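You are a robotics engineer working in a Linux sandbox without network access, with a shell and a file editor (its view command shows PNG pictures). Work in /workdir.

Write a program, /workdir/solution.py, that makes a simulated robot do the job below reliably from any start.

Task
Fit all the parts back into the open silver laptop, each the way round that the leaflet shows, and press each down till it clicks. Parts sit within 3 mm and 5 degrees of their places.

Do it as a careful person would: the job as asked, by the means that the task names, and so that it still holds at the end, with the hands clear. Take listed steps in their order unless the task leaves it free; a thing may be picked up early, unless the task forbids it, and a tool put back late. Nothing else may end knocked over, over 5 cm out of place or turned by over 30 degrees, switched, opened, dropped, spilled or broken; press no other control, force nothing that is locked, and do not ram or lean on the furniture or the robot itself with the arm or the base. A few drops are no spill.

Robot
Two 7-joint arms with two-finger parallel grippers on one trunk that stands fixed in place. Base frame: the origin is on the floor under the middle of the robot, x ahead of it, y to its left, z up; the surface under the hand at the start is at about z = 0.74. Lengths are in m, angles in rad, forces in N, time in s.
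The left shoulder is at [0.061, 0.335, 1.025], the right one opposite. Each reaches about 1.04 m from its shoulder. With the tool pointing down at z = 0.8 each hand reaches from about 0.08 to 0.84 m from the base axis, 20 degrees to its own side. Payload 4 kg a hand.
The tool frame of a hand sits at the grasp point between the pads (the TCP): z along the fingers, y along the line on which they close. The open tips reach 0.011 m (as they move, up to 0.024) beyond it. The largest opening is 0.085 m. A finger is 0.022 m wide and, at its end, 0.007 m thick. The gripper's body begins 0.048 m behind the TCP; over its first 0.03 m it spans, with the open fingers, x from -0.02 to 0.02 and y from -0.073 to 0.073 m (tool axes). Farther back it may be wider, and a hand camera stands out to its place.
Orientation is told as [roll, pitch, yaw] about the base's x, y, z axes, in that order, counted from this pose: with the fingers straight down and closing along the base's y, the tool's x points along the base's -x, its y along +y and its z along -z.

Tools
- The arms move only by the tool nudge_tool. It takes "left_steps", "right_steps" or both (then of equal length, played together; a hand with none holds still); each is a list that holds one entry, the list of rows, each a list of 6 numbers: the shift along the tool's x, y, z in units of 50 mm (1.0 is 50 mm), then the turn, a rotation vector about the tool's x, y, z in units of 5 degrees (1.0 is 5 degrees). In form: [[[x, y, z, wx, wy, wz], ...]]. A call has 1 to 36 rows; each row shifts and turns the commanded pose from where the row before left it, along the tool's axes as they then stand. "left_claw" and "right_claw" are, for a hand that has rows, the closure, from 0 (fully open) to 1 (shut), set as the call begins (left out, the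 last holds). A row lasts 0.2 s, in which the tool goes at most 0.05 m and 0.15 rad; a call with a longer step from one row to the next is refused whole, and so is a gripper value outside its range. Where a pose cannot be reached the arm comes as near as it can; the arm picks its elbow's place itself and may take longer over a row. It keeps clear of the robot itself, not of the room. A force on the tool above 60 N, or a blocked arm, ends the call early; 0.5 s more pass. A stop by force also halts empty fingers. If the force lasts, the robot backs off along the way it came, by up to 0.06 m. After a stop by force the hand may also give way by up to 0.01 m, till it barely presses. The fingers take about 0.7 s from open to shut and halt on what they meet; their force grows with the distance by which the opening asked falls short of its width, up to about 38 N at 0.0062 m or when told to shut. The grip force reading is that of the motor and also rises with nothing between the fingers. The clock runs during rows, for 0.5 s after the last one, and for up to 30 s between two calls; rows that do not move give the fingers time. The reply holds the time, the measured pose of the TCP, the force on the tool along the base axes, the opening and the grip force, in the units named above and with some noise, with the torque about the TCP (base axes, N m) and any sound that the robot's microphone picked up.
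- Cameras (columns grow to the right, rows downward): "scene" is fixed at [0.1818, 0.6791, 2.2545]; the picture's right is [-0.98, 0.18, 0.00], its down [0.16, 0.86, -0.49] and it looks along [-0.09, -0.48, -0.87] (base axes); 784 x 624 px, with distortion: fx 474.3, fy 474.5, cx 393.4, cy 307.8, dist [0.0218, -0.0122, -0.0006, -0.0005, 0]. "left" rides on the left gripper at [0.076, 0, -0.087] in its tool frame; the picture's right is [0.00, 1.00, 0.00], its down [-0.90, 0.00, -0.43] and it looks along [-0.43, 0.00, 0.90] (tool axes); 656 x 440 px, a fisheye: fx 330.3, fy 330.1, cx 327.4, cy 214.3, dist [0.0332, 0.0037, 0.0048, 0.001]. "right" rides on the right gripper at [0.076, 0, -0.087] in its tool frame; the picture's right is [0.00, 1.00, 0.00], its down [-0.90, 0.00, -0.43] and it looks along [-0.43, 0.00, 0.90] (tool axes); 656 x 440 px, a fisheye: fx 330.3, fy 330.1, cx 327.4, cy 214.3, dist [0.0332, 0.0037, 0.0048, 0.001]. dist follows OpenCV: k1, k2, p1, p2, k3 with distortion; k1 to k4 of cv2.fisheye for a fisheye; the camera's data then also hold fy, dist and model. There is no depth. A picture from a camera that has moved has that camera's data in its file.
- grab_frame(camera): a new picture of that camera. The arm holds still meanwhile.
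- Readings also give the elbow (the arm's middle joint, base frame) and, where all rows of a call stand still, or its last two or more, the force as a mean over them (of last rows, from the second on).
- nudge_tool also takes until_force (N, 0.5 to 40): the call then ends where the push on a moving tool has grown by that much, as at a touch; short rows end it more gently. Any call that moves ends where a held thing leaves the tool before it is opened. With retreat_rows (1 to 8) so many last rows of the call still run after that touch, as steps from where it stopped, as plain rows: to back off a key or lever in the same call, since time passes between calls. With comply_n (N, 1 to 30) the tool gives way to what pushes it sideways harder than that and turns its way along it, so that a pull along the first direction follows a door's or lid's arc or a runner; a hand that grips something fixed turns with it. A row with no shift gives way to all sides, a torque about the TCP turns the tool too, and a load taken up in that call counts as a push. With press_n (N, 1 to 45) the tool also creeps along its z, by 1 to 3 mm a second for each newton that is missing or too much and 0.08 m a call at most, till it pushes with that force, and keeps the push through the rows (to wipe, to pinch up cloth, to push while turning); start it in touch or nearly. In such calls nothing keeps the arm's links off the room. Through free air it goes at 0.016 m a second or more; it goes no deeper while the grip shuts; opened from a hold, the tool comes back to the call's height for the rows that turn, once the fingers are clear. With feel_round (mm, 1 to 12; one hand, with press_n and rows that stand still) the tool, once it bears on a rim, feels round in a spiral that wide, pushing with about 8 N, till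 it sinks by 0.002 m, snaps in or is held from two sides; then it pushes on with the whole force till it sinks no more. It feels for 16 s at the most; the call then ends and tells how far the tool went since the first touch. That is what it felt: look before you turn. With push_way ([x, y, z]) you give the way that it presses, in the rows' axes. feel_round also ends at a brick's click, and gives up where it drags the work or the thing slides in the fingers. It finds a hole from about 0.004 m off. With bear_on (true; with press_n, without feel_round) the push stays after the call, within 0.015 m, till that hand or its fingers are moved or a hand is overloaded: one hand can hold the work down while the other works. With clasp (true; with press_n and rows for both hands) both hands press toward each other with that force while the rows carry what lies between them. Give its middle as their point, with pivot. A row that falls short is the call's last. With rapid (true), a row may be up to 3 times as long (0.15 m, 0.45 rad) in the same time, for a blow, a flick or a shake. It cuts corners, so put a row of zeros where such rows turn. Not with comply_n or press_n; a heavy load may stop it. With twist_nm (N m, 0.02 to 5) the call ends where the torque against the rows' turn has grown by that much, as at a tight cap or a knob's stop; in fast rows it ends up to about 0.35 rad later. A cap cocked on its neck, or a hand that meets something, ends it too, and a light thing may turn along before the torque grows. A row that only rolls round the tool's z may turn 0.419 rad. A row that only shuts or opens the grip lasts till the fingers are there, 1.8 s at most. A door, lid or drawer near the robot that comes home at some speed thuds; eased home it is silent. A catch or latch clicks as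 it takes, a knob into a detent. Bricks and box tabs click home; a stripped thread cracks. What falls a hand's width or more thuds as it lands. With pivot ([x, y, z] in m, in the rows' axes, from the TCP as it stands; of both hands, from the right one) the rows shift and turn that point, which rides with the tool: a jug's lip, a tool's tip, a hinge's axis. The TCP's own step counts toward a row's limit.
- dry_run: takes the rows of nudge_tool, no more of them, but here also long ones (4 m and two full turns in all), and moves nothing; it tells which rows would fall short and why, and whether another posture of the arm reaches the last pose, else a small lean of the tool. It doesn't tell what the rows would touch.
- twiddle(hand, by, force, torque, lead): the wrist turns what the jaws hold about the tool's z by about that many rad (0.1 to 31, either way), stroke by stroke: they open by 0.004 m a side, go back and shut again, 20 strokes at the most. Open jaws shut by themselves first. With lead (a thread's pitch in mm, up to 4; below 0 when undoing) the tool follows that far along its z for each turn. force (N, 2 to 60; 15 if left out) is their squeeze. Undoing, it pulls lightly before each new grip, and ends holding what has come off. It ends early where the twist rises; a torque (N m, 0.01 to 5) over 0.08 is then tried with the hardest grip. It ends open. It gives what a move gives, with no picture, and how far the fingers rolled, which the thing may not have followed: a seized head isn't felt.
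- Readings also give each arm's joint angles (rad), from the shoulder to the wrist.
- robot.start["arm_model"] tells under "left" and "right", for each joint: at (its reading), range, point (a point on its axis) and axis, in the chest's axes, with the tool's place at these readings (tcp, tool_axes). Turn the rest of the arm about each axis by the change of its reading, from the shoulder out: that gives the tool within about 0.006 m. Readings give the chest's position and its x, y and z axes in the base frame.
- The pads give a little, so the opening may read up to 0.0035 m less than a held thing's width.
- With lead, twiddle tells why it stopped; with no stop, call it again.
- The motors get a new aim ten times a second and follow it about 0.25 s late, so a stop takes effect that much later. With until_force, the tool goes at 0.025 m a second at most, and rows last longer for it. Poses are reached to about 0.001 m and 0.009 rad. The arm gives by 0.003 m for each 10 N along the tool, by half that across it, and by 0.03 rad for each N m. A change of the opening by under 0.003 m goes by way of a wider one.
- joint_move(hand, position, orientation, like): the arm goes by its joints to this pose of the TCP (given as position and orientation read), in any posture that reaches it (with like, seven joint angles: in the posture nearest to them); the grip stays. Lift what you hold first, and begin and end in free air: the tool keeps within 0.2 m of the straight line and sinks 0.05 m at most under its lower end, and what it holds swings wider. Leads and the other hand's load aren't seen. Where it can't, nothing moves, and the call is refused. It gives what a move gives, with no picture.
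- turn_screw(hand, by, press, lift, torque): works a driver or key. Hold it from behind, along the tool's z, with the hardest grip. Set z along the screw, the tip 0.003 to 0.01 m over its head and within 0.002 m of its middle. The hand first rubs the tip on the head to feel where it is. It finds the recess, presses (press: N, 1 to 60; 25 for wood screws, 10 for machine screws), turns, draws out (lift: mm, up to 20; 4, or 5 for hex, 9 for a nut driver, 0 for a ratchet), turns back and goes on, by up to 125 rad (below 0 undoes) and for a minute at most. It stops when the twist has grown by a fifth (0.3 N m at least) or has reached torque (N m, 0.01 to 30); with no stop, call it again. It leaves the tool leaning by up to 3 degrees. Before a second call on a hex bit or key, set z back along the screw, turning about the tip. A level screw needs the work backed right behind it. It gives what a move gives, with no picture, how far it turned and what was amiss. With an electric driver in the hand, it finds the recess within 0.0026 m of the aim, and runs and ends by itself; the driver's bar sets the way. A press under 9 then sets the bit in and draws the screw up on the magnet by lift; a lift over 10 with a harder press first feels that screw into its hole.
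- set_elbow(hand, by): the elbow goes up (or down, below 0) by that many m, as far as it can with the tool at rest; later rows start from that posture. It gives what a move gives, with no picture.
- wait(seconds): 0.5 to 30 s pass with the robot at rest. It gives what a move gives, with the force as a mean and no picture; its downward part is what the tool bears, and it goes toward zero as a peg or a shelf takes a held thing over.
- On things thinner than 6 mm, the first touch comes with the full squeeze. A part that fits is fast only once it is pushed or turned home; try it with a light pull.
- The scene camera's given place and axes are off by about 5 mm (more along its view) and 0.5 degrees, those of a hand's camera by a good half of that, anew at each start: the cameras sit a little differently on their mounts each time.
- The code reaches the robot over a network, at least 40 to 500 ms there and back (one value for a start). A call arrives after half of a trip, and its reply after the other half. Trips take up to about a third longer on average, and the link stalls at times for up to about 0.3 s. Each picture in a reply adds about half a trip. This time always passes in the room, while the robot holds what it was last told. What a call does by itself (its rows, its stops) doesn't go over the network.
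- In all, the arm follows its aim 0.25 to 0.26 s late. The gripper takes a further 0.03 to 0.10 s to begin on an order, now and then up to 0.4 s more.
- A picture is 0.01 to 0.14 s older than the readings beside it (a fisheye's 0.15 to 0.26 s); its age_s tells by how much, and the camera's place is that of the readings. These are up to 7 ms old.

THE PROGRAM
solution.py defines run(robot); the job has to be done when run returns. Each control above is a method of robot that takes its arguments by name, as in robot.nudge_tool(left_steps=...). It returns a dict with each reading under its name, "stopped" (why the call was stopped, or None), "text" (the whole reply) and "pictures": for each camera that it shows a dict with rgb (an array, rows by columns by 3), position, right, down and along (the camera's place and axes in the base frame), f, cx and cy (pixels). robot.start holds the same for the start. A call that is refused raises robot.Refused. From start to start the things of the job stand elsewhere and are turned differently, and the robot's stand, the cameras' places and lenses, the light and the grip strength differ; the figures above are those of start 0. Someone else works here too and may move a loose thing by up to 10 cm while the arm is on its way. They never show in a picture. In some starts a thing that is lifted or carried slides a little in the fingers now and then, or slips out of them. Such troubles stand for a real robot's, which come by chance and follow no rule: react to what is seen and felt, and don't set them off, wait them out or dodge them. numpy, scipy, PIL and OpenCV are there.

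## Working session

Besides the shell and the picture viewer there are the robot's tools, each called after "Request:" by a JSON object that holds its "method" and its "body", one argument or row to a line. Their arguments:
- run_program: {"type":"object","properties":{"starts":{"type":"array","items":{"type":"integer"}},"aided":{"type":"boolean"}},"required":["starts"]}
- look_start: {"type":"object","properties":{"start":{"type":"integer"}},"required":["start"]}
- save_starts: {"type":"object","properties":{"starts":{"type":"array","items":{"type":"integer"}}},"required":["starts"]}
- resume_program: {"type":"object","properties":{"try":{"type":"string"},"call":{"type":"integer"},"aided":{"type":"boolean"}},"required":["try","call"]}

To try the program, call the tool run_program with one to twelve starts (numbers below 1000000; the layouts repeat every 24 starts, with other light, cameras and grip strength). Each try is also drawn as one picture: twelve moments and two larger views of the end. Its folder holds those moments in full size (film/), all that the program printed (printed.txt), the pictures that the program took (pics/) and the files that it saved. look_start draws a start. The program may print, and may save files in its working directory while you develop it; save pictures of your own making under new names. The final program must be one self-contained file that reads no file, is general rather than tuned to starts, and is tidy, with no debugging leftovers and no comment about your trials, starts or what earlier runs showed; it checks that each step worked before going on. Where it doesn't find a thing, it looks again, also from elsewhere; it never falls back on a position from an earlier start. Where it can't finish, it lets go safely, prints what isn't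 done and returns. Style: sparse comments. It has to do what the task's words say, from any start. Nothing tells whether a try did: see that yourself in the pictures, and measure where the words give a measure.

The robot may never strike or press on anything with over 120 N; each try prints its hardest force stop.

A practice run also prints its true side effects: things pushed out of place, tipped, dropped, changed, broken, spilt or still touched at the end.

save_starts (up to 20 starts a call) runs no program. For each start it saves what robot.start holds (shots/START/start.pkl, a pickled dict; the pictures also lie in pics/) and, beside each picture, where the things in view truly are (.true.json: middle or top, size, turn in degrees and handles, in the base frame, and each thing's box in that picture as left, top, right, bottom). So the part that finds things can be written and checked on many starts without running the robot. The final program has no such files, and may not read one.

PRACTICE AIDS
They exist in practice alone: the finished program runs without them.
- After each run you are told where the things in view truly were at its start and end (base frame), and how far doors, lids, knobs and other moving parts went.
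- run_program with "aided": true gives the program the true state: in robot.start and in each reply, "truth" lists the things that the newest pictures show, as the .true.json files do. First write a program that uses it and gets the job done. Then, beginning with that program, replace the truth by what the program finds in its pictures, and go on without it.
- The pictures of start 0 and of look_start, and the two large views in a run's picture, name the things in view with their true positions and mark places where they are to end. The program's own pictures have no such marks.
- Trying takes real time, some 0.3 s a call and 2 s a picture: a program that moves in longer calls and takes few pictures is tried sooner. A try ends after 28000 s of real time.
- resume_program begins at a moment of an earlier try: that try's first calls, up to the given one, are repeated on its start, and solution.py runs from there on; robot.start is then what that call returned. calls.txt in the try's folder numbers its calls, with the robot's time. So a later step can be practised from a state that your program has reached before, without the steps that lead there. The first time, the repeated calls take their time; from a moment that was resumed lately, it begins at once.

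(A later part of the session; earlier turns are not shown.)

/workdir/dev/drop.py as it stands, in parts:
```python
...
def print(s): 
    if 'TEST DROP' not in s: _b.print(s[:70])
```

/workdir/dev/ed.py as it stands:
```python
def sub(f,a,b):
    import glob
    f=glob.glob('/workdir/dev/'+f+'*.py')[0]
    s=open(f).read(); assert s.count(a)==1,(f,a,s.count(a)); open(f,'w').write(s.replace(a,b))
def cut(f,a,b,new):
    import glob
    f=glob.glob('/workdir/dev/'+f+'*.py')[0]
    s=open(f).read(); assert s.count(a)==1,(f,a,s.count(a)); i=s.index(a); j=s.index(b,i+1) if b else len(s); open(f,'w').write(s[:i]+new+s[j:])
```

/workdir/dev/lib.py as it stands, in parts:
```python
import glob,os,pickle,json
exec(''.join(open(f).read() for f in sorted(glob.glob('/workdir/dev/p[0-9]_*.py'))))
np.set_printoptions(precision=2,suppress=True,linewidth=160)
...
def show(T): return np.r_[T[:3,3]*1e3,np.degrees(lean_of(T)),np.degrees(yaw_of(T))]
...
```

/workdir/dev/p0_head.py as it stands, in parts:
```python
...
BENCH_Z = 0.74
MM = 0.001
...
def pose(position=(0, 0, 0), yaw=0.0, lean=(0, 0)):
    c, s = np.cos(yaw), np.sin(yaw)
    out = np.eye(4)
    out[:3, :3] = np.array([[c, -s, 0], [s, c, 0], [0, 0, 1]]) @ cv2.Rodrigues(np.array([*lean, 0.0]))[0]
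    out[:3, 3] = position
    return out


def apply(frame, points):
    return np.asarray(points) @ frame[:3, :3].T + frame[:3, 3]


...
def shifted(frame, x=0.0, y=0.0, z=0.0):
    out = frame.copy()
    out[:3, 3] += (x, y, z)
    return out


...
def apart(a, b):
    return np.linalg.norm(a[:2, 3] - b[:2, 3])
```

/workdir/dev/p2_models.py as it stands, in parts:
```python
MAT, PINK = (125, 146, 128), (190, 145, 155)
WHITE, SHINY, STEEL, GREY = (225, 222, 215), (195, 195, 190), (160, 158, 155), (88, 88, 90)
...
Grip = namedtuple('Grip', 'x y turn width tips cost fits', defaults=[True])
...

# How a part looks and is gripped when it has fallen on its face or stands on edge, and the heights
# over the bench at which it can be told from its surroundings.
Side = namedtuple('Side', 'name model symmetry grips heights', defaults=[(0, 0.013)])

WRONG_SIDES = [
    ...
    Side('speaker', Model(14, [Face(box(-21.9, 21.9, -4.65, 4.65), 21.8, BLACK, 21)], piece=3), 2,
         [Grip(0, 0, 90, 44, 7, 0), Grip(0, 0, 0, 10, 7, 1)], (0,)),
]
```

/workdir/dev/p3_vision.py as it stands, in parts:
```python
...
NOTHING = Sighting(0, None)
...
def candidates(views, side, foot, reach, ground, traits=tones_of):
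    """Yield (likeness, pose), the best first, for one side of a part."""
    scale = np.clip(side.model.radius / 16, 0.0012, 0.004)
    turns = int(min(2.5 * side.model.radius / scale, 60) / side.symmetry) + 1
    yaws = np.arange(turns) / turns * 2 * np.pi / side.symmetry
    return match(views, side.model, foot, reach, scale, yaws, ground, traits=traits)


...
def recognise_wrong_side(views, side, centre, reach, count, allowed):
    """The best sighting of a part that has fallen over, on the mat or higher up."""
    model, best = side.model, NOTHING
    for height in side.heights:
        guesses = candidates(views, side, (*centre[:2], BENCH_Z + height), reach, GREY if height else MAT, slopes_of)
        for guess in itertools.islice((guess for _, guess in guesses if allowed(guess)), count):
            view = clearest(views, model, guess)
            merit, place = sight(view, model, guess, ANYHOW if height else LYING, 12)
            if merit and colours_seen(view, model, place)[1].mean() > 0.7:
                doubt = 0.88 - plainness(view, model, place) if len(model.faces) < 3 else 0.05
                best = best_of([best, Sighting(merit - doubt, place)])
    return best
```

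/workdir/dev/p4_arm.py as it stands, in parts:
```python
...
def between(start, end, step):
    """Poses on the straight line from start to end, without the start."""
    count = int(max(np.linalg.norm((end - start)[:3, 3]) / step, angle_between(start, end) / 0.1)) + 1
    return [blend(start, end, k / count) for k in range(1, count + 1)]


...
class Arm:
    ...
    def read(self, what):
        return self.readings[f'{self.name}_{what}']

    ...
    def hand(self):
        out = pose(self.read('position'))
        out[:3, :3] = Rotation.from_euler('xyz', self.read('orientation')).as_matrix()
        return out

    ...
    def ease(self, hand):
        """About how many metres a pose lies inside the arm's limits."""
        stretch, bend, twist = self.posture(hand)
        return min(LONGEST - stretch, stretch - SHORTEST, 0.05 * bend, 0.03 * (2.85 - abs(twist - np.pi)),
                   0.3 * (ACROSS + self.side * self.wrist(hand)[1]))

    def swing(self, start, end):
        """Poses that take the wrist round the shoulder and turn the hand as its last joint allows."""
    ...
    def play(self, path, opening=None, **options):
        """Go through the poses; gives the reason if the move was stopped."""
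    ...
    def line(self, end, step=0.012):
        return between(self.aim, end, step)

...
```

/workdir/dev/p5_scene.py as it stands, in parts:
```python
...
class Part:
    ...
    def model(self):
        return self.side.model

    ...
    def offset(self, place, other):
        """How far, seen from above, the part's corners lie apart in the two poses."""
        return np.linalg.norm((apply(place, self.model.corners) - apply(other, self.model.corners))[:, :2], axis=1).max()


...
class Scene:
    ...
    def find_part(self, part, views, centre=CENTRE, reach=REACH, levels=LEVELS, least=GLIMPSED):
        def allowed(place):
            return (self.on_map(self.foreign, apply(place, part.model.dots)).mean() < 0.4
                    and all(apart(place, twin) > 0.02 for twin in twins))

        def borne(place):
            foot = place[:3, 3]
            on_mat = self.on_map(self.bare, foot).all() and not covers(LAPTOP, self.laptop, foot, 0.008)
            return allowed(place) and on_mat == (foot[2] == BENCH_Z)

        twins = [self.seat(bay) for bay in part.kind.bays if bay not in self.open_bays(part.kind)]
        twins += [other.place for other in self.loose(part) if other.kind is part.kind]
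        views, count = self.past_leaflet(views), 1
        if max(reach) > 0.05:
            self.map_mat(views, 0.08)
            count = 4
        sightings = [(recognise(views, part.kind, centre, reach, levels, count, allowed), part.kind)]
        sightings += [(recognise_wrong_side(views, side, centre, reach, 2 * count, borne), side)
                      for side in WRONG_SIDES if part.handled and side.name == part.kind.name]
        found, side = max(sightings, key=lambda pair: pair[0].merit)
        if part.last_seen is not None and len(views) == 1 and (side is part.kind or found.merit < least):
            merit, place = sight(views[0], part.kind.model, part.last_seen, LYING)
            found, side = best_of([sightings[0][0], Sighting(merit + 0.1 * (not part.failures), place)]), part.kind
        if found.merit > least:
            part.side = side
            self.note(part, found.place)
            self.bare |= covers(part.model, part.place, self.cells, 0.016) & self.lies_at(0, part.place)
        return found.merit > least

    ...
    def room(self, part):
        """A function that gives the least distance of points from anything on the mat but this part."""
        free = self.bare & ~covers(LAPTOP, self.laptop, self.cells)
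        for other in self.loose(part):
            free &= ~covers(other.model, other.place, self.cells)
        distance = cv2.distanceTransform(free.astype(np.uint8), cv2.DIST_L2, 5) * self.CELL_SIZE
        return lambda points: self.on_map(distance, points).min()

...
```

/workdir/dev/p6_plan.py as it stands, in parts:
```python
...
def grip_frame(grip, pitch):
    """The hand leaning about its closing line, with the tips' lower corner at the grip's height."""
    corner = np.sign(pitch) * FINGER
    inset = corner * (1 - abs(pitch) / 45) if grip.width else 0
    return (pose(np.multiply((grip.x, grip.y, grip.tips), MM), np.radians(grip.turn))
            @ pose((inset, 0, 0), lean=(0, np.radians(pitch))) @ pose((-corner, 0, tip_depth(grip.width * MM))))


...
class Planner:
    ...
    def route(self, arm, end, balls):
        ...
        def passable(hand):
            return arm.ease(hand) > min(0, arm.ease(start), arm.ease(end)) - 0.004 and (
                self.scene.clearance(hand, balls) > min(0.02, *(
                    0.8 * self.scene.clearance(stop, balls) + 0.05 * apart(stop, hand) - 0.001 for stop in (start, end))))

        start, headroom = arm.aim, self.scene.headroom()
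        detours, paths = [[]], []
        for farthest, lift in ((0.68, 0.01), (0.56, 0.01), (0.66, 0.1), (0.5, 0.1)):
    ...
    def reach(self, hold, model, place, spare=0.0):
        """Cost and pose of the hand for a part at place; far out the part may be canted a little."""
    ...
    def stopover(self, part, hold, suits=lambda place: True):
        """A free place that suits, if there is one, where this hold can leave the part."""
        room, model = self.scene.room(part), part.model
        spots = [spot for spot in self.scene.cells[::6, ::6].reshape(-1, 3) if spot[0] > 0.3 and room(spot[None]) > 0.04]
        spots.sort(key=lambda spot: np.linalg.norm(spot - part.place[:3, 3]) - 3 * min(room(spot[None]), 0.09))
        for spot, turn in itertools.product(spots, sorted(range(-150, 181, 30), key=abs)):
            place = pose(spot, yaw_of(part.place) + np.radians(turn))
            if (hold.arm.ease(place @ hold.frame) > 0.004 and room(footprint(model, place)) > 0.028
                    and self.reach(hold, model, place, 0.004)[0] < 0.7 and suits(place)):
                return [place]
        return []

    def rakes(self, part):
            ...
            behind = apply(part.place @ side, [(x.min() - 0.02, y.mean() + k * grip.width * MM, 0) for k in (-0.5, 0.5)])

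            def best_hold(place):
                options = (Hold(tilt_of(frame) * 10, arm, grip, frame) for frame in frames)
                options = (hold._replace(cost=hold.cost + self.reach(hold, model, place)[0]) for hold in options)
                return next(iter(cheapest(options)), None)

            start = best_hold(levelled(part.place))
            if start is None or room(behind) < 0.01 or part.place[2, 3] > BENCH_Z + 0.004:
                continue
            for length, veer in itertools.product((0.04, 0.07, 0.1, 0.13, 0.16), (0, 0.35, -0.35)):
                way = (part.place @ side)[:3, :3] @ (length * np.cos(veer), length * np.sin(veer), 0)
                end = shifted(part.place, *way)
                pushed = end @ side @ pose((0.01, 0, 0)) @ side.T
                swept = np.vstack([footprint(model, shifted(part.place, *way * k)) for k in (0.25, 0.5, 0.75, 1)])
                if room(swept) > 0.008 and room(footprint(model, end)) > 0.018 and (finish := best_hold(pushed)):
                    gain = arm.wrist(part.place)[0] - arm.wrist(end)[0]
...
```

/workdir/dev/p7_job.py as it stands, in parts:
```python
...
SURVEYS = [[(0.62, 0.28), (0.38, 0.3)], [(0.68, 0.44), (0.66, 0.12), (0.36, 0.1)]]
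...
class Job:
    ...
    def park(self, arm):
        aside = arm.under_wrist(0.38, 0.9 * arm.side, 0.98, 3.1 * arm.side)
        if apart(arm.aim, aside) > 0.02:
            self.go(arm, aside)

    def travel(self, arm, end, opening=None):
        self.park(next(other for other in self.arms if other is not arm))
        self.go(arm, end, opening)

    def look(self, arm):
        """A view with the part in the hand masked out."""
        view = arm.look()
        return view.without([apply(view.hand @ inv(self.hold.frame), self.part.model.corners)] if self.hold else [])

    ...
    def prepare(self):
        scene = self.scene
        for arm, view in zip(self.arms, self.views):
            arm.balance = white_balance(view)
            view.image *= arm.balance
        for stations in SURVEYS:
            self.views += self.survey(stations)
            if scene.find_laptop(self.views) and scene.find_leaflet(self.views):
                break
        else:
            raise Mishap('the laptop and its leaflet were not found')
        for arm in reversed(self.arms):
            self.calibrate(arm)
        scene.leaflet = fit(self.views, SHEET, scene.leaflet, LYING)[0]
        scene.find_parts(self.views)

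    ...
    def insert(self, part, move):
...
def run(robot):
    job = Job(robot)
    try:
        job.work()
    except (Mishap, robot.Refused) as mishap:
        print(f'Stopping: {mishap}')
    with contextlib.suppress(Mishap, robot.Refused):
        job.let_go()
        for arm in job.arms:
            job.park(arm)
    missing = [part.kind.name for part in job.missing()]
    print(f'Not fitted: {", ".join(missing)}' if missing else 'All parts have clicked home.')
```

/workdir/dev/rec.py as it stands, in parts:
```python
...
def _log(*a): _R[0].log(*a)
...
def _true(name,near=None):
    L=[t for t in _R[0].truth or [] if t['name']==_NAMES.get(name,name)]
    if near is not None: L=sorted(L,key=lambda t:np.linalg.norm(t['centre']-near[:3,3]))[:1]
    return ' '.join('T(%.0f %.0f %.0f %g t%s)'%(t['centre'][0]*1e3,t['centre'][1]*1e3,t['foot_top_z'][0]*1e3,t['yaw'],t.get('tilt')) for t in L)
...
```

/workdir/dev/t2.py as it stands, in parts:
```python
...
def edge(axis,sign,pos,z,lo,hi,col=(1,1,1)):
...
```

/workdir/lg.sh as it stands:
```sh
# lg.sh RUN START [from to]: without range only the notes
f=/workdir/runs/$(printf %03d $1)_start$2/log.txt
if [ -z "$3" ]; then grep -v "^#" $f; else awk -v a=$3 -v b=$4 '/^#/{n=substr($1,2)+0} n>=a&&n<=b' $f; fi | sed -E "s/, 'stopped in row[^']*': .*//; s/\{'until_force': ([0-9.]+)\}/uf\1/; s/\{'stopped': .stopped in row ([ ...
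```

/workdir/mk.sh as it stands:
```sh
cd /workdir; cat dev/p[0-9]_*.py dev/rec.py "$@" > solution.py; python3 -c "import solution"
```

```bash
cd /workdir/dev && mkdir -p bak3 && cp p[0-9]_*.py bak3/ && cat > /tmp/e1.py <<'EOF'
import sys; sys.path.insert(0,'/workdir/dev')
from ed import *
sub('p7','''    def travel(self, arm, end, opening=None):''','''    def stand_back(self):
        for arm in self.arms:
            self.park(arm)

    def travel(self, arm, end, opening=None):''')
sub('p7','''                        return
        for stations in SURVEYS:
''','''                        return
        self.stand_back()
        for stations in SURVEYS:
''')
sub('p7','''        for arm in job.arms:
            job.park(arm)
''','''        job.stand_back()
''')
sub('p5','''        if found.merit > least:
            part.side = side
''','''        if found.place is not None and part.last_seen is not None:
            least += np.clip(0.3 * (apart(found.place, part.last_seen) - 0.15), 0, 0.12)
        if found.merit > least:
            part.side = side
''')
sub('p2','''# How a part looks and is gripped when it has fallen on its face or stands on edge, and the heights
# over the bench at which it can be told from its surroundings.
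Side = namedtuple('Side', 'name model symmetry grips heights', defaults=[(0, 0.013)])
''','''# How a part looks and is gripped when it has fallen on its face or stands on edge.
Side = namedtuple('Side', 'name model symmetry grips on_edge', defaults=[False])
''')
sub('p2','''Grip(0, 0, 0, 10, 7, 1)], (0,)),''','''Grip(0, 0, 0, 10, 7, 1)], on_edge=True),''')
sub('p3','''    model, best = side.model, NOTHING
    for height in side.heights:
        guesses = candidates(views, side, (*centre[:2], BENCH_Z + height), reach, GREY if height else MAT, slopes_of)
''','''    model, best = side.model, NOTHING
    heights, traits = ((0,), tones_of) if side.on_edge else ((0, 0.013), slopes_of)
    for height in heights:
        guesses = candidates(views, side, (*centre[:2], BENCH_Z + height), reach, GREY if height else MAT, traits)
''')
EOF
python3 /tmp/e1.py && cd .. && cat dev/drop.py && cat dev/edge.py && sh mk.sh dev/drop.py && ls runs | tail -30
```

```text
import random as _rnd
_carry=Job.carry; _play=Arm.play; _D=dict(on=False,n=0)
def _c(self,place):
    if not _D['n']: _rnd.seed(float(self.arms[0].balance[0]))
    _D['n']+=1
    small=self.part.model.radius<0.04
    _D['on']=sum(self.part.failures.values())<2 and _rnd.random()<(0.5 if small else 0.35); _D['job']=self
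    try: return _carry(self,place)
    finally: _D['on']=False
def _p(self,path,opening=None,**o):
    if _D['on'] and len(path)>7 and _D['job'].hold.arm is self and not o:
        _D['on']=False; j=_D['job']
        over=[k for k,h in enumerate(path[:-2]) if covers(LAPTOP,j.scene.laptop,h[:3,3],0.03)] or range(1,len(path)-2)
        k=max(1,_rnd.choice(over if _rnd.random()<.6 else range(1,len(path)-2)))
        _play(self,path[:k-1]) if k>1 else 0
        _log('INJECT',j.part.kind.name)
        _play(self,path[k-1:k+1],self.read('opening')+0.002); _play(self,[self.aim],j.hold.grip.width*MM-SQUEEZE)
        if not j.holding(): return 'TEST DROP'
        path=path[k+1:]
    return _play(self,path,opening,**o)
Job.carry=_c; Arm.play=_p
import builtins as _b
def print(s): 
    if 'TEST DROP' not in s: _b.print(s[:70])
# test: speakers first; stand them on edge / lay them upside down on purpose
_install=Job.install; _fm=Planner.fitting_moves; _ov=Job.overturn
def _inst(self,part):
    global TAKING_PITCH,LEAVING_PITCH
    self.part=part
    if part.kind.name not in('speaker','port board','ram board'): part.bay=part.kind.bays[0]; return
    Planner.fitting_moves=Planner.righting_moves; kind=part.kind
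    if kind.name=='speaker':
        TAKING_PITCH,LEAVING_PITCH=46,-45
        part.kind=part.side=kind._replace(grips=[Grip(0,0,90,44,3,0)])
    for attempt in range(3):
        try:
            self.advance(part)
            if part.place is None: break
        except Mishap as e:
            _log('setup',e); self.let_go()
    TAKING_PITCH,LEAVING_PITCH=58,-56; part.kind=part.side=kind
    Planner.fitting_moves=_fm; part.failures.clear(); _log('SETUP DONE',part.kind.name)
    _install(self,part)
Job.install=_inst; Job.inspect=Job.secure=lambda s:None
021_start23
021_start5
021_start9
022_start0
022_start5
022_start9
023_start2404
023_start2407
023_start2409
023_start2414
023_start2418
023_start2421
024_start2401
024_start2404
024_start2407
024_start2409
024_start2414
024_start2418
025_start2401
026_start2401
026_start2409
027_start1203
027_start1205
027_start1212
027_start2404
027_start2418
027_start2421
028_start1205
028_start1212
028_start2409
```

```bash
cd /workdir && cat dev/p[0-9]_*.py > /tmp/final.py && awk 'length>120{print FILENAME": "FNR": "length": "$0}' /tmp/final.py; python3 -m pyflakes /tmp/final.py 2>&1 | head; python3 -m pycodestyle --version 2>&1 | head -1; python3 - <<'EOF'
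import ast,re,collections
s=open('/tmp/final.py').read(); t=ast.parse(s)
words=collections.Counter(re.findall(r'[A-Za-z_]\w*',s))
for n in ast.walk(t):
    if isinstance(n,(ast.FunctionDef,ast.ClassDef)) and words[n.name]<2: print('unused def',n.name)
    if isinstance(n,ast.Name) and isinstance(n.ctx,ast.Store) and words[n.id]<2: print('unused name',n.id,n.lineno)
    if isinstance(n,ast.Attribute) and isinstance(n.ctx,ast.Store) and len(re.findall(r'\.'+n.attr+r'\b',s))<2: print('unused attr',n.attr)
    if isinstance(n,ast.FunctionDef):
        used={m.id for m in ast.walk(n) if isinstance(m,ast.Name) and isinstance(m.ctx,ast.Load)}
        for a in n.args.args:
            if a.arg not in used: print('unused arg',n.name,a.arg)
        for m in ast.walk(n):
            if isinstance(m,ast.Name) and isinstance(m.ctx,ast.Store) and m.id not in used and m.id!='_': print('unused local',n.name,m.id)
EOF
grep -n "#" /tmp/final.py | head -40
```

```text
/tmp/final.py: 821: 121:         return np.linalg.norm((apply(place, self.model.corners) - apply(other, self.model.corners))[:, :2], axis=1).max()
/tmp/final.py: 1033: 122:                     0.8 * self.scene.clearance(stop, balls) + 0.05 * apart(stop, hand) - 0.001 for stop in (start, end))))
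/tmp/final.py: 1178: 121:         spots = [spot for spot in self.scene.cells[::6, ::6].reshape(-1, 3) if spot[0] > 0.3 and room(spot[None]) > 0.04]
/tmp/final.py: 1197: 121:             behind = apply(part.place @ side, [(x.min() - 0.02, y.mean() + k * grip.width * MM, 0) for k in (-0.5, 0.5)])
/tmp/final.py: 1392: 126:             elif part.side is side and part.offset(planned, part.place) < 0.012 and abs((planned - part.place)[2, 3]) < 0.008:
/tmp/final.py: 1557: 122:             touched = arm.play(path + between(path[-1], shifted(path[-1], z=hand[2, 3] - path[-1][2, 3] - 0.006), 0.0011),
python3.13: No module named pyflakes
python3.13: No module named pycodestyle
unused arg effort self
unused arg sink self
18:# Geometry: poses are 4 x 4 matrices.
66:# Looks of things, in mm: flat faces drawn from the bottom up. A face's wall is the height of the
67:# side below its outline; faces with wall None give colour but no edges.
255:# A grip: its middle, the turn of the closing line from the part's y axis, the part's width there,
256:# the finger tips' height over the part's foot (mm, degrees), how much it is disliked, and whether
257:# the fingers have room for it in the bay.
259:# A kind of part: its bays in the laptop, how many turns of it look alike, and spots to press on.
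286:# How a part looks and is gripped when it has fallen on its face or stands on edge.
309:# Vision. A hand's frame has its origin at the TCP and is level when the fingers point down.
314:# Leeway of a fitted pose: x, y, z in mm, then turns about them in degrees.
317:# How far edges are sought in the rounds of a fit, in pixels.
615:# Moving an arm.
778:# What lies where.
976:# Planning. Costs are about one for every six degrees that the hand leans.
978:# A way to hold a part; frame is the hand's pose in the part's frame.
980:# The next thing to do with a part: 'insert' it in bay or 'shift' it, both to place;
981:# or 'rake' or 'overturn' it, where place is the hand's last pose.
1246:# The job.
1269:        # The readings slowly correct what is known of the commanded pose.
```

```bash
cd /workdir/dev && cat > /tmp/e2.py <<'EOF'
import sys,glob; sys.path.insert(0,'/workdir/dev')
from ed import *
sub('p5','''        return np.linalg.norm((apply(place, self.model.corners) - apply(other, self.model.corners))[:, :2], axis=1).max()
''','''        return np.linalg.norm(apply(place - other, self.model.corners)[:, :2], axis=1).max()
''')
sub('p6','''            return arm.ease(hand) > min(0, arm.ease(start), arm.ease(end)) - 0.004 and (
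                self.scene.clearance(hand, balls) > min(0.02, *(
                    0.8 * self.scene.clearance(stop, balls) + 0.05 * apart(stop, hand) - 0.001 for stop in (start, end))))

        start, headroom = arm.aim, self.scene.headroom()
''','''            needed = (0.8 * clearance(stop, balls) + 0.05 * apart(stop, hand) - 0.001 for stop in (start, end))
            return (arm.ease(hand) > min(0, arm.ease(start), arm.ease(end)) - 0.004
                    and clearance(hand, balls) > min(0.02, *needed))

        start, clearance, headroom = arm.aim, self.scene.clearance, self.scene.headroom()
''')
sub('p6','''        room, model = self.scene.room(part), part.model
        spots = [spot for spot in self.scene.cells[::6, ::6].reshape(-1, 3) if spot[0] > 0.3 and room(spot[None]) > 0.04]
''','''        room, model, grid = self.scene.room(part), part.model, self.scene.cells[::6, ::6].reshape(-1, 3)
        spots = [spot for spot in grid if spot[0] > 0.3 and room(spot[None]) > 0.04]
''')
sub('p6','''            behind = apply(part.place @ side, [(x.min() - 0.02, y.mean() + k * grip.width * MM, 0) for k in (-0.5, 0.5)])
''','''            behind = [(x.min() - 0.02, y.mean() + k * grip.width * MM, 0) for k in (-0.5, 0.5)]
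''')
sub('p6','''            if start is None or room(behind) < 0.01 or part.place[2, 3] > BENCH_Z + 0.004:''',
'''            if start is None or room(apply(part.place @ side, behind)) < 0.01 or part.place[2, 3] > BENCH_Z + 0.004:''')
sub('p7','''            elif part.side is side and part.offset(planned, part.place) < 0.012 and abs((planned - part.place)[2, 3]) < 0.008:
''','''            elif (part.side is side and part.offset(planned, part.place) < 0.012
                  and abs((planned - part.place)[2, 3]) < 0.008):
''')
sub('p7','''            touched = arm.play(path + between(path[-1], shifted(path[-1], z=hand[2, 3] - path[-1][2, 3] - 0.006), 0.0011),
                               until_force=3)
''','''            bottom = shifted(path[-1], z=(hand - path[-1])[2, 3] - 0.006)
            touched = arm.play(path + between(path[-1], bottom, 0.0011), until_force=3)
''')
for k,f in enumerate(sorted(glob.glob('/workdir/dev/p[0-9]_*.py'))):
    s=open(f).read().strip('\n')+'\n'
    open(f,'w').write(('\n\n' if k else '')+s)
EOF
python3 /tmp/e2.py && cd .. && cat dev/p[0-9]_*.py > /tmp/final.py && awk 'length>120{print FNR": "length}' /tmp/final.py; grep -n -B3 -A2 "^# \(Looks\|Vision\|Moving\|What lies\|Planning\|The job\)\|^MAT, PINK" /tmp/final.py | cut -c1-80; sh mk.sh dev/drop.py; timeout 550 python3 dev/plansim.py 2>&1 | grep -c '!!'
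```

```text
63-    return np.linalg.norm(a[:2, 3] - b[:2, 3])
64-
65-
66:# Looks of things, in mm: flat faces drawn from the bottom up. A face's wall 
67-# side below its outline; faces with wall None give colour but no edges.
68-
--
139-        return image.astype(np.float32), weight.astype(np.float32) / 255
140-
141-
142:MAT, PINK = (125, 146, 128), (190, 145, 155)
143-WHITE, SHINY, STEEL, GREY = (225, 222, 215), (195, 195, 190), (160, 158, 155
144-DARK, BLACK = (62, 61, 58), (45, 44, 42)
--
308-]
309-
310-
311:# Vision. A hand's frame has its origin at the TCP and is level when the fin
312-
313-TOOL = np.diag([-1.0, 1, -1, 1])
--
615-    return best
616-
617-
618:# Moving an arm.
619-
620-UPPER_ARM, FOREARM, WRIST = 0.4208, 0.3143, 0.3095
--
778-        return self.view(picture)
779-
780-
781:# What lies where.
782-
783-LEAFLET = np.array([(x, y, z) for y in (-0.21, 0.21) for x, z in ((0, 0), (0
--
976-        return (gaps - balls[:, 3]).min()
977-
978-
979:# Planning. Costs are about one for every six degrees that the hand leans.
980-
981-# A way to hold a part; frame is the hand's pose in the part's frame.
--
1246-        return next((hand for _, hand in cheapest(options)), None)
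1247-
1248-
1249:# The job.
1250-
1251-SURVEYS = [[(0.62, 0.28), (0.38, 0.3)], [(0.68, 0.44), (0.66, 0.12), (0.36,
0
```

```bash
cd /workdir && cat > dev/lost.py <<'EOF'
# test: every third local search finds nothing, so that the survey is exercised
_fp=Scene.find_part; _se=Job.search; _L=dict(n=0)
def _s2(self,part):
    _L['n']+=1; return _se(self,part)
def _fp2(self,part,views,centre=Scene.CENTRE,reach=Scene.REACH,*a,**k):
    if reach[0]==0.28 and _L['n']%3==1: _log('BLIND'); return False
    return _fp(self,part,views,centre,reach,*a,**k)
Scene.find_part=_fp2; Job.search=_s2
EOF
sh mk.sh dev/drop.py dev/lost.py
```

```text
(no output)
```

Request:
{"method": "run_program", "body": {
  "starts": [1200,1206,1215,2407],
  "aided": true
}}

```text
start 1200: the program ran to its end; ended at 957 s after 391 calls; force stops 0; side effects: none; picture: runs/029_start1200/film.png
truly, at the start (base frame, m): silver laptop middle [0.71, -0.048, 0.75], turned -90.0 degrees; blower fan middle [0.895, 0.237, 0.745], turned 98.0 degrees; copper heat pipe middle [0.712, 0.215, 0.744], turned 16.0 degrees; laptop ram board middle [0.679, -0.3, 0.756], turned -92.0 degrees; wifi module middle [0.765, -0.284, 0.756], turned -92.0 degrees; yellow clock cell middle [0.764, -0.332, 0.757], turned -92.0 degrees; slim disk middle [0.523, -0.308, 0.744], turned -62.0 degrees; blue port board middle [0.678, -0.38, 0.758], turned -92.0 degrees; charging board middle [0.762, -0.382, 0.76], turned -92.0 degrees; flat battery middle [0.731, 0.337, 0.745], turned -1.0 degrees; laptop speaker middle [0.521, 0.056, 0.745], turned 164.0 degrees; laptop speaker middle [0.447, -0.001, 0.745], turned -51.0 degrees; pink parts rest middle [0.716, -0.333, 0.747], turned -92.0 degrees
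truly, at the end (base frame, m): silver laptop middle [0.709, -0.048, 0.75], turned -90.0 degrees; blower fan middle [0.632, 0.064, 0.756], turned -90.0 degrees; copper heat pipe middle [0.657, 0.041, 0.759], turned -90.0 degrees; laptop ram board middle [0.735, -0.01, 0.759], turned -90.0 degrees; wifi module middle [0.742, -0.234, 0.742], turned -76.0 degrees; yellow clock cell middle [0.645, -0.14, 0.756], turned 129.0 degrees; slim disk middle [0.523, -0.308, 0.744], turned -62.0 degrees; blue port board middle [0.675, -0.381, 0.758], turned -91.0 degrees; charging board middle [0.759, -0.383, 0.76], turned -91.0 degrees; flat battery middle [0.731, 0.337, 0.745], turned -1.0 degrees; laptop speaker middle [0.521, 0.056, 0.745], turned 164.0 degrees; laptop speaker middle [0.447, -0.001, 0.745], turned -51.0 degrees; finned heat sink middle [0.643, 0.49, 0.763], turned -90.0 degrees
heat pipe: the fingers did not close on it as they should
clock cell: the fingers met something on the way down
wifi module: the fingers met something on the way down
wifi module: the fingers met something on the way down
wifi module: the fingers did not close on it as they should
wifi module: the fingers did not close on it as they should
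wifi module: the fingers met something on the way down
wifi module: the fingers met something on the way down
wifi module: the fingers met something on the way down
wifi module: the fingers met something on the way down
wifi module: the fingers met something on the way down
wifi module: the fingers did not close on it as they should
wifi module: the fingers met something on the way down
wifi module: the fingers met something on the way down
wifi module: the fingers met something on the way down
wifi module: the fingers met something on the way down
wifi module: the fingers met something on the way down
wifi module: the fingers met something on the way down
wifi module: the fingers met something on the way down
Stopping: the wifi module could not be fitted
Not fitted: wifi module, charging board, port board, disk, speaker, sp

start 1206: the program ran to its end; ended at 688 s after 285 calls; force stops 0; side effects: none; picture: runs/029_start1206/film.png
truly, at the start (base frame, m): silver laptop middle [0.635, 0.007, 0.75], turned -88.0 degrees; blower fan middle [0.448, 0.272, 0.745], turned -56.0 degrees; copper heat pipe middle [0.613, 0.319, 0.744], turned -66.0 degrees; laptop ram board middle [0.509, -0.273, 0.756], turned -84.0 degrees; wifi module middle [0.592, -0.245, 0.756], turned -84.0 degrees; yellow clock cell middle [0.598, -0.293, 0.757], turned -84.0 degrees; slim disk middle [0.717, -0.297, 0.744], turned 154.0 degrees; blue port board middle [0.52, -0.352, 0.758], turned -84.0 degrees; charging board middle [0.603, -0.343, 0.76], turned -84.0 degrees; flat battery middle [0.753, 0.315, 0.745], turned -90.0 degrees; laptop speaker middle [0.444, 0.065, 0.745], turned -59.0 degrees; laptop speaker middle [0.894, 0.238, 0.745], turned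 170.0 degrees; pink parts rest middle [0.55, -0.3, 0.747], turned -84.0 degrees; black video plug middle [0.625, -0.565, 0.745], turned -90.0 degrees
truly, at the end (base frame, m): silver laptop middle [0.635, 0.008, 0.75], turned -88.0 degrees; blower fan middle [0.555, 0.117, 0.756], turned -88.0 degrees; copper heat pipe middle [0.58, 0.094, 0.759], turned -88.0 degrees; laptop ram board middle [0.66, 0.047, 0.759], turned -88.0 degrees; wifi module middle [0.575, -0.041, 0.757], turned -89.0 degrees; yellow clock cell middle [0.575, -0.087, 0.756], turned -74.0 degrees; slim disk middle [0.646, -0.072, 0.756], turned -88.0 degrees; blue port board middle [0.585, -0.141, 0.758], turned -88.0 degrees; charging board middle [0.661, -0.141, 0.76], turned -88.0 degrees; flat battery middle [0.714, 0.011, 0.756], turned -88.0 degrees; laptop speaker middle [0.726, -0.121, 0.756], turned 92.0 degrees; laptop speaker middle [0.716, 0.143, 0.756], turned -88.0 degrees; cooler fan middle [0.523, 0.688, 0.753], turned -90.0 degrees; power module middle [0.543, 0.512, 0.766], turned -90.0 degrees; card rack middle [0.623, 0.612, 0.747], turned -90.0 degrees; black video plug middle [0.625, -0.565, 0.745], turned -90.0 degrees
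port board: the fingers met something on the way down
All parts have clicked home.

start 1215: the program ran to its end; ended at 880 s after 371 calls; force stops 0; side effects: none; picture: runs/029_start1215/film.png
truly, at the start (base frame, m): silver laptop middle [0.636, 0.022, 0.75], turned -86.0 degrees; blower fan middle [0.557, 0.394, 0.745], turned -93.0 degrees; copper heat pipe middle [0.364, 0.097, 0.744], turned -84.0 degrees; laptop ram board middle [0.574, -0.288, 0.756], turned -79.0 degrees; wifi module middle [0.655, -0.254, 0.756], turned -79.0 degrees; yellow clock cell middle [0.664, -0.301, 0.757], turned -79.0 degrees; slim disk middle [0.454, -0.084, 0.744], turned -69.0 degrees; blue port board middle [0.591, -0.366, 0.758], turned -79.0 degrees; charging board middle [0.673, -0.35, 0.76], turned -79.0 degrees; flat battery middle [0.83, 0.266, 0.745], turned 101.0 degrees; laptop speaker middle [0.586, 0.286, 0.745], turned 77.0 degrees; laptop speaker middle [0.482, 0.316, 0.745], turned 109.0 degrees; power module middle [0.543, 0.512, 0.766], turned -90.0 degrees; pink parts rest middle [0.617, -0.312, 0.747], turned -79.0 degrees; red ram stick middle [0.685, 0.508, 0.763], turned -90.0 degrees; finned heat sink middle [0.543, 0.59, 0.763], turned -90.0 degrees
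truly, at the end (base frame, m): silver laptop middle [0.631, 0.019, 0.75], turned -87.0 degrees; blower fan middle [0.55, 0.128, 0.756], turned -87.0 degrees; copper heat pipe middle [0.575, 0.106, 0.759], turned -87.0 degrees; laptop ram board middle [0.655, 0.059, 0.759], turned -87.0 degrees; wifi module middle [0.571, -0.029, 0.757], turned -88.0 degrees; yellow clock cell middle [0.571, -0.075, 0.756], turned -76.0 degrees; slim disk middle [0.642, -0.06, 0.756], turned -87.0 degrees; blue port board middle [0.581, -0.13, 0.758], turned -87.0 degrees; charging board middle [0.657, -0.129, 0.76], turned -87.0 degrees; flat battery middle [0.709, 0.023, 0.756], turned -87.0 degrees; laptop speaker middle [0.711, 0.155, 0.756], turned -87.0 degrees; laptop speaker middle [0.722, -0.109, 0.756], turned -87.0 degrees; finned heat sink middle [0.543, 0.59, 0.763], turned -90.0 degrees; power module middle [0.543, 0.512, 0.766], turned -90.0 degrees; card rack middle [0.623, 0.612, 0.747], turned -90.0 degrees; black video plug middle [0.625, -0.565, 0.745], turned -90.0 degrees
ram board: the fingers did not close on it as they should
charging board: it did not click
speaker: the fingers met something on the way down
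All parts have clicked home.

start 2407: the program ran to its end; ended at 859 s after 373 calls; force stops 0; side effects: none; picture: runs/029_start2407/film.png
truly, at the start (base frame, m): silver laptop middle [0.478, -0.028, 0.75], turned 12.0 degrees; blower fan middle [0.399, 0.23, 0.745], turned 93.0 degrees; copper heat pipe middle [0.644, 0.214, 0.744], turned -90.0 degrees; laptop ram board middle [0.471, -0.381, 0.756], turned -68.0 degrees; wifi module middle [0.543, -0.332, 0.756], turned -68.0 degrees; yellow clock cell middle [0.562, -0.376, 0.757], turned -68.0 degrees; slim disk middle [0.57, -0.23, 0.744], turned -16.0 degrees; blue port board middle [0.503, -0.454, 0.758], turned -68.0 degrees; charging board middle [0.581, -0.422, 0.76], turned -68.0 degrees; flat battery middle [0.787, 0.187, 0.745], turned -69.0 degrees; laptop speaker middle [0.531, 0.208, 0.745], turned 127.0 degrees; laptop speaker middle [0.577, 0.346, 0.745], turned 27.0 degrees; pink parts rest middle [0.518, -0.396, 0.747], turned -68.0 degrees; black video plug middle [0.625, -0.665, 0.745], turned -90.0 degrees; leaflet middle [0.789, -0.163, 0.873], turned -91.0 degrees
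truly, at the end (base frame, m): silver laptop middle [0.478, -0.028, 0.75], turned 12.0 degrees; blower fan middle [0.383, -0.125, 0.756], turned 12.0 degrees; copper heat pipe middle [0.401, -0.097, 0.759], turned 12.0 degrees; laptop ram board middle [0.435, -0.01, 0.759], turned 12.0 degrees; wifi module middle [0.535, -0.08, 0.757], turned 12.0 degrees; yellow clock cell middle [0.581, -0.072, 0.756], turned -66.0 degrees; slim disk middle [0.554, -0.004, 0.756], turned 12.0 degrees; blue port board middle [0.633, -0.053, 0.758], turned 12.0 degrees; charging board middle [0.619, 0.022, 0.76], turned 12.0 degrees; flat battery middle [0.461, 0.049, 0.756], turned 12.0 degrees; laptop speaker middle [0.589, 0.083, 0.756], turned -168.0 degrees; cooler fan middle [0.523, 0.588, 0.753], turned -90.0 degrees; finned heat sink middle [0.543, 0.49, 0.763], turned -90.0 degrees; processor middle [0.603, 0.6, 0.756], turned -90.0 degrees; pink parts rest middle [0.518, -0.396, 0.747], turned -68.0 degrees; black video plug middle [0.625, -0.665, 0.745], turned -90.0 degrees
All parts have clicked home.
```

```bash
cd /workdir && sh lg.sh 29 1200 | awk '/INJECT wifi/{p=1} p' | grep -v wrong_side | head -70; cat dev/pv.py
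```

```text
  INJECT wifi module
  !! advance TEST DROP
  see wifi module r=0.28 0.93 (743.1 -235.3 740 -71.8) T(743 -235 740 -72 t0)
  == wifi module shift right cost 6.9 w=23.4 frame (7 1 24.6 180) to (500 -170 740 -71.8)
  see wifi module r=0.02 0.85 (742.8 -235.2 740 -71.7) T(743 -235 740 -72 t0)
  !! grasp the fingers met something on the way down
  == wifi module shift right cost 6.7 w=23.4 frame (12 1 24.6 180) to (500 -170 740 -71.7)
  see wifi module r=0.02 0.86 (742.8 -235.1 740 -71.7) T(743 -235 740 -72 t0)
  !! grasp the fingers met something on the way down
  see wifi module r=0.28 0.87 (743 -235.2 740 -71.9) T(743 -235 740 -72 t0)
  == wifi module shift right cost 7.2 w=30 frame (4.8 0 22.9 0 12 180) to (500 -170 740 -71.9)
  see wifi module r=0.02 0.88 (742.7 -235.2 740 -72.1) T(743 -235 740 -72 t0)
  !! grasp the fingers did not close on it as they should
  == wifi module shift right cost 7.1 w=30 frame (9.8 0 22.9 0 12 180) to (500 -170 740 -72.1)
  see wifi module r=0.02 0.86 (741.5 -233.8 740 -76.2) T(742 -234 740 -76 t0)
  !! grasp the fingers did not close on it as they should
  == wifi module shift right cost 9.5 w=23.4 frame (7 1 24.6 0) to (500 -170 740 -76.3)
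  see wifi module r=0.02 0.74 (741.9 -233.4 740 -76) T(742 -234 740 -76 t0)
  !! grasp the fingers met something on the way down
  == wifi module shift right cost 8.9 w=23.4 frame (12 1 24.6 0) to (500 -170 740 -76)
  see wifi module r=0.02 0.82 (741.8 -233.4 740 -76) T(742 -234 740 -76 t0)
  !! grasp the fingers met something on the way down
  BLIND
  BLIND
  fit_laptop 0.94 (708.2 -47.4 740 -89.5)
  see wifi module r=0.42 0.90 (741 -233.6 740 -77.7) T(742 -234 740 -76 t0)
  == wifi module shift right cost 9.6 w=30 frame (9.2 0 22.9 0 12 0) to (500 -170 740 -77.7)
  see wifi module r=0.02 0.88 (742 -233.4 740 -76) T(742 -234 740 -76 t0)
  !! grasp the fingers met something on the way down
  == wifi module shift right cost 9.3 w=30 frame (14.2 0 22.9 0 12 0) to (500 -170 740 -76)
  see wifi module r=0.02 0.91 (741.7 -233.6 740 -76.1) T(742 -234 740 -76 t0)
  !! grasp the fingers met something on the way down
  == wifi module shift right cost 12.1 w=23.4 frame (7 1 24.6 0) to (500 -170 740 -76.1)
  see wifi module r=0.02 0.78 (742 -233.5 740.2 -1 3.4 -76.8) T(742 -234 740 -76 t0)
  triangulate 0.82 (741.8 -233.1 740 -3.3 8.2 -76.5)
  !! grasp the fingers met something on the way down
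  == wifi module insert right cost 2.7 w=21.2 frame (0 1 24.7 -90) to (646.6 -93.9 754.6 -89.5)
  see wifi module r=0.02 0.71 (748 -230.6 753.9 7.7 0 -75.8) T(742 -234 740 -76 t0)
  == wifi module insert right cost 2.0 w=21.2 frame (0 1 24.7 -90) to (646.6 -93.9 754.6 -89.5)
  see wifi module r=0.02 0.75 (749 -230.3 755 7.4 0.2 -76.1) T(742 -234 740 -76 t0)
  triangulate 0.45 (751.9 -229.5 761 10.6 -0.7 -75.7)
  !! grasp the fingers did not close on it as they should
  see wifi module r=0.28 0.84 (741.8 -233.6 740 -75.6) T(742 -234 740 -76 t0)
  == wifi module shift right cost 12.8 w=23.4 frame (12 1 24.6 0) to (500 -170 740 -75.6)
  see wifi module r=0.02 0.83 (741.9 -233.4 740.3 0.2 3.6 -76) T(742 -234 740 -76 t0)
  triangulate 0.84 (741.7 -233.1 739.8 -1.5 8.6 -75.5)
  !! grasp the fingers met something on the way down
  == wifi module insert right cost 2.8 w=23.4 frame (0 1 24.6 0) to (646.6 -93.9 754.6 -89.5)
  see wifi module r=0.02 0.88 (742 -233.7 740 -75.9) T(742 -234 740 -76 t0)
  !! grasp the fingers met something on the way down
  == wifi module shift right cost 12.6 w=30 frame (9.2 0 22.9 0 12 0) to (500 -170 740 -75.9)
  see wifi module r=0.02 0.86 (742 -233.2 740.3 0.7 3.9 -75.9) T(742 -234 740 -76 t0)
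  triangulate 0.64 (742.5 -233.2 739.2 9.9 5.3 -74.5)
  !! grasp the fingers met something on the way down
  == wifi module insert right cost 4.4 w=30 frame (2.2 0 22.9 0 12 0) to (646.6 -93.9 754.6 -89.5)
  see wifi module r=0.02 0.91 (742 -233.4 740 -76.2) T(742 -234 740 -76 t0)
  !! grasp the fingers met something on the way down
  see wifi module r=0.28 0.96 (741.6 -233.5 740 -76.3) T(742 -234 740 -76 t0)
  == wifi module shift right cost 12.6 w=30 frame (14.2 0 22.9 0 12 0) to (500 -170 740 -76.3)
  see wifi module r=0.02 0.94 (742 -233.3 740 -76.3) T(742 -234 740 -76 t0)
  !! grasp the fingers met something on the way down
  == wifi module shift right cost 14.9 w=23.4 frame (7 1 24.6 180) to (500 -170 740 -76.3)
  see wifi module r=0.02 0.81 (741.4 -233.4 740 -76) T(742 -234 740 -76 t0)
  !! grasp the fingers met something on the way down
  == wifi module shift right cost 14.3 w=23.4 frame (12 1 24.6 180) to (500 -170 740 -76)
  see wifi module r=0.02 0.87 (741.6 -233.3 740 -76.1) T(742 -234 740 -76 t0)
  !! grasp the fingers met something on the way down
  !! install the wifi module could not be fitted
import cv2,numpy as np,sys
# pv.py RUN START mode n...   mode f full, c centre crop
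d=f'/workdir/runs/{int(sys.argv[1]):03d}_start{sys.argv[2]}'; a=[]
for n in sys.argv[4:]:
    im=cv2.imread(f'{d}/v{int(n):03d}.jpg')
    if sys.argv[3]=='c': im=cv2.resize(im[150:370,218:438],None,fx=1.5,fy=1.5,interpolation=cv2.INTER_CUBIC)
    cv2.putText(im,n,(5,15),0,.5,(0,0,255)); a.append(im)
k=min(len(a),2 if sys.argv[3]=='f' else 4); a+=[a[0]*0]*(-len(a)%k)
cv2.imwrite('/workdir/pics/a.png',np.vstack([np.hstack(a[i:i+k]) for i in range(0,len(a),k)]))
```

```bash
cd /workdir && awk '/INJECT wifi/{p=1} p' runs/029_start1200/log.txt | grep grab | head -8; n=$(awk '/INJECT wifi/{p=1} p' runs/029_start1200/log.txt | grep grab | head -2 | sed 's/#//; s/ .*//' | xargs); python3 dev/pv.py 29 1200 f $n; set -- $n; W=200 sh lg.sh 29 1200 $2 $(($2+32)) | grep -v "creep\|wrong\|see"
```

```text
#274 grab right 
#276 grab right 
#280 grab right 
#284 grab right 
#286 grab right 
#293 grab right 
#300 grab right 
#304 grab right 
#276 grab right 
#277 r n=15 d=[-0.2,0.3,52.0] uf5 p=[746.9,-242.1,768.6] o=[0.0,-0.002,1.892] F=[-0.1,-0.5,0.5] w=0.0354 g=0.2 STOP15: touch"
  !! grasp the fingers met something on the way down
#278 r n=4 d=[0.0,0.0,-46.5]  p=[745.9,-241.8,815.7] o=[-0.002,-0.002,1.894] F=[0.2,0.3,-0.8] w=0.0354 g=0.1 
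  == wifi module shift right cost 6.7 w=23.4 frame (12 1 24.6 180) to (500 -170 740 -71.7)
#279 r n=3 d=[4.9,-0.0,-2.3] {'claw': 0.584} p=[747.0,-246.3,817.0] o=[-0.002,-0.002,1.892] F=[-0.05,0.13,-0.24] w=0.0354 g=0.0 
#280 grab right 
#281 r n=15 d=[-0.1,-0.0,52.0] uf5 p=[747.7,-246.6,768.8] o=[0.0,-0.002,1.883] F=[-0.5,-0.6,0.5] w=0.0357 g=0.4 STOP15: touch"
  !! grasp the fingers met something on the way down
#282 r n=4 d=[0.0,0.0,-46.2]  p=[747.5,-245.4,815.5] o=[-0.003,-0.002,1.883] F=[-0.2,0.6,0.0] w=0.0354 g=0.0 
#283 r n=4 d=[-16.0,1.0,-77.9] {'claw': 0.0} p=[742.5,-229.4,890.9] o=[0.0,0.004,1.747] F=[-0.32,-0.08,1.06] w=0.0849 g=0.0 
#284 grab right 
  == wifi module shift right cost 7.2 w=30 frame (4.8 0 22.9 0 12 180) to (500 -170 740 -71.9)
#285 r n=6 d=[3.7,-0.2,77.0] {'claw': 0.506} p=[742.5,-238.9,814.5] o=[-0.002,0.211,1.883] F=[0.0,-0.23,-0.6] w=0.0423 g=0.1 
#286 grab right 
#287 r n=16 d=[-11.3,0.3,52.3] uf5 p=[744.4,-240.6,767.4] o=[0.0,0.211,1.883] F=[-1.2,0.3,0.7] w=0.0423 g=0.3 STOP16: touch"
#288 r n=2 d=[0.0,0.0,0.0] {'claw': 0.718} p=[743.4,-240.6,769.0] o=[-0.002,0.213,1.883] F=[-0.05,-0.02,2.02] w=0.0245 g=0.1 
#289 r n=3 d=[0.0,0.0,0.0] {'claw': 0.506} p=[743.5,-240.5,767.3] o=[0.0,0.213,1.883] F=[-0.01,0.1,1.6] w=0.0425 g=0.1 
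#290 r n=3 d=[5.2,0.0,-24.5]  p=[744.8,-240.5,791.9] o=[-0.002,0.213,1.883] F=[0.8,0.1,-0.4] w=0.0425 g=0.1 
  !! grasp the fingers did not close on it as they should
#291 r n=2 d=[4.8,0.0,-22.4]  p=[744.8,-240.7,814.8] o=[-0.002,0.213,1.883] F=[-0.7,0.0,-1.0] w=0.0425 g=0.1 
  == wifi module shift right cost 7.1 w=30 frame (9.8 0 22.9 0 12 180) to (500 -170 740 -72.1)
#292 r n=3 d=[4.5,1.0,0.3] {'claw': 0.506} p=[745.2,-245.4,815.7] o=[-0.002,0.213,1.883] F=[0.07,-0.05,0.36] w=0.0425 g=0.2 
#293 grab right 
#294 r n=16 d=[-12.6,0.6,52.0] uf5 p=[743.6,-243.7,767.8] o=[0.0,0.212,1.81] F=[0.8,0.5,0.3] w=0.0425 g=0.4 STOP16: touch"
#295 r n=2 d=[0.0,0.0,0.0] {'claw': 0.718} p=[743.8,-243.6,769.4] o=[-0.002,0.212,1.81] F=[0.01,0.14,2.02] w=0.0234 g=0.3 
#296 r n=3 d=[0.0,0.0,0.0] {'claw': 0.506} p=[743.0,-243.8,767.7] o=[0.0,0.212,1.81] F=[0.23,-0.07,1.42] w=0.043 g=0.5 
#297 r n=3 d=[5.2,0.0,-24.5]  p=[744.5,-243.4,791.6] o=[-0.002,0.212,1.81] F=[0.4,0.5,-0.8] w=0.0423 g=0.1 
  !! grasp the fingers did not close on it as they should
#298 r n=2 d=[4.7,0.0,-22.2]  p=[743.4,-242.7,815.0] o=[-0.004,0.211,1.81] F=[-0.2,-0.2,0.9] w=0.0423 g=0.2 
  == wifi module shift right cost 9.5 w=23.4 frame (7 1 24.6 0) to (500 -170 740 -76.3)
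#299 r n=26 d=[-67.6,-58.6,-7.1] {'claw': 0.584} p=[745.1,-240.3,815.9] o=[-0.002,0.0,-1.332] F=[0.17,-0.18,0.11] w=0.0354 g=0.1 
#300 grab right 
#301 r n=15 d=[0.3,0.5,52.0] uf5 p=[743.9,-240.3,768.7] o=[-0.004,-0.002,-1.333] F=[1.0,0.0,0.0] w=0.0354 g=0.0 STOP15: touch"
  !! grasp the fingers met something on the way down
#302 r n=4 d=[0.0,0.0,-46.4]  p=[744.4,-238.9,814.8] o=[0.0,0.0,-1.325] F=[0.5,-0.5,0.4] w=0.0354 g=0.2 
  == wifi module shift right cost 8.9 w=23.4 frame (12 1 24.6 0) to (500 -170 740 -76)
#303 r n=3 d=[-5.3,-0.0,-2.5] {'claw': 0.584} p=[745.6,-243.9,817.3] o=[-0.002,0.0,-1.325] F=[0.24,0.29,0.26] w=0.0354 g=0.1 
#304 grab right 
#305 r n=15 d=[0.0,-0.0,52.0] uf5 p=[745.3,-245.0,768.6] o=[-0.003,0.0,-1.325] F=[-0.7,0.0,1.3] w=0.0354 g=0.8 STOP15: touch"
  !! grasp the fingers met something on the way down
#306 r n=4 d=[0.0,0.0,-46.5]  p=[745.2,-244.6,815.1] o=[-0.002,0.0,-1.325] F=[-0.2,-0.9,-0.3] w=0.0354 g=0.1 
#307 r n=4 d=[7.6,-1.3,-78.0] {'claw': 0.0} p=[742.0,-236.4,893.3] o=[0.003,0.0,-1.398] F=[-0.52,0.22,0.8] w=0.0852 g=0.0 
#308 grab right 
  BLIND
```

View /workdir/pics/a.png

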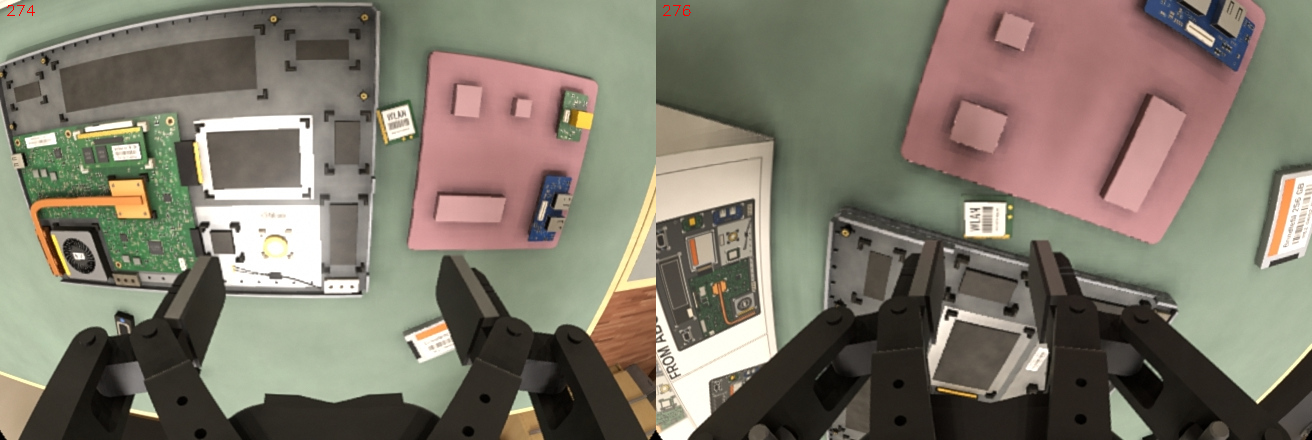

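```bash
cd /workdir && grep -c INJECT runs/029_*/log.txt; sed -n 274,280p runs/029_start1200/calls.txt | cut -c1-120; cat > dev/dragtest.py <<'EOF'
def _run(robot):
    job=Job.__new__(Job); rd=dict(robot.start); arm=Arm(robot,'right',rd)
    def tr():
        arm.look(); print(_true('wifi module'),_true('silver laptop'),_true('pink parts rest'), show(arm.hand), arm.read('ft_force'))
    place=pose((0.743,-0.235,BENCH_Z),np.radians(180))
    hand=place@grip_frame(Grip(0,0,0,0,4,0),0)
    arm.play(arm.swing(arm.aim,shifted(hand,z=0.04)),0.001); tr()
    arm.play(arm.line(shifted(hand,z=-0.006),0.002),until_force=4); tr()
    print(arm.play(arm.line(shifted(arm.aim,x=-0.05),0.005),until_force=12)); tr()
    print(arm.play(arm.line(shifted(arm.aim,x=-0.05),0.005),press_n=5)); tr()
    arm.aim=arm.hand
    arm.play(arm.line(shifted(arm.aim,z=0.05))); tr()
EOF
sh mk.sh dev/dragtest.py
```

```text
runs/029_start1200/log.txt:5
runs/029_start1206/log.txt:3
runs/029_start1215/log.txt:4
runs/029_start2407/log.txt:6
274 658.3 s grab_frame
275 666.2 s nudge_tool
276 666.5 s grab_frame
277 671.1 s nudge_tool
278 672.8 s nudge_tool
279 674.9 s nudge_tool
280 675.1 s grab_frame
```

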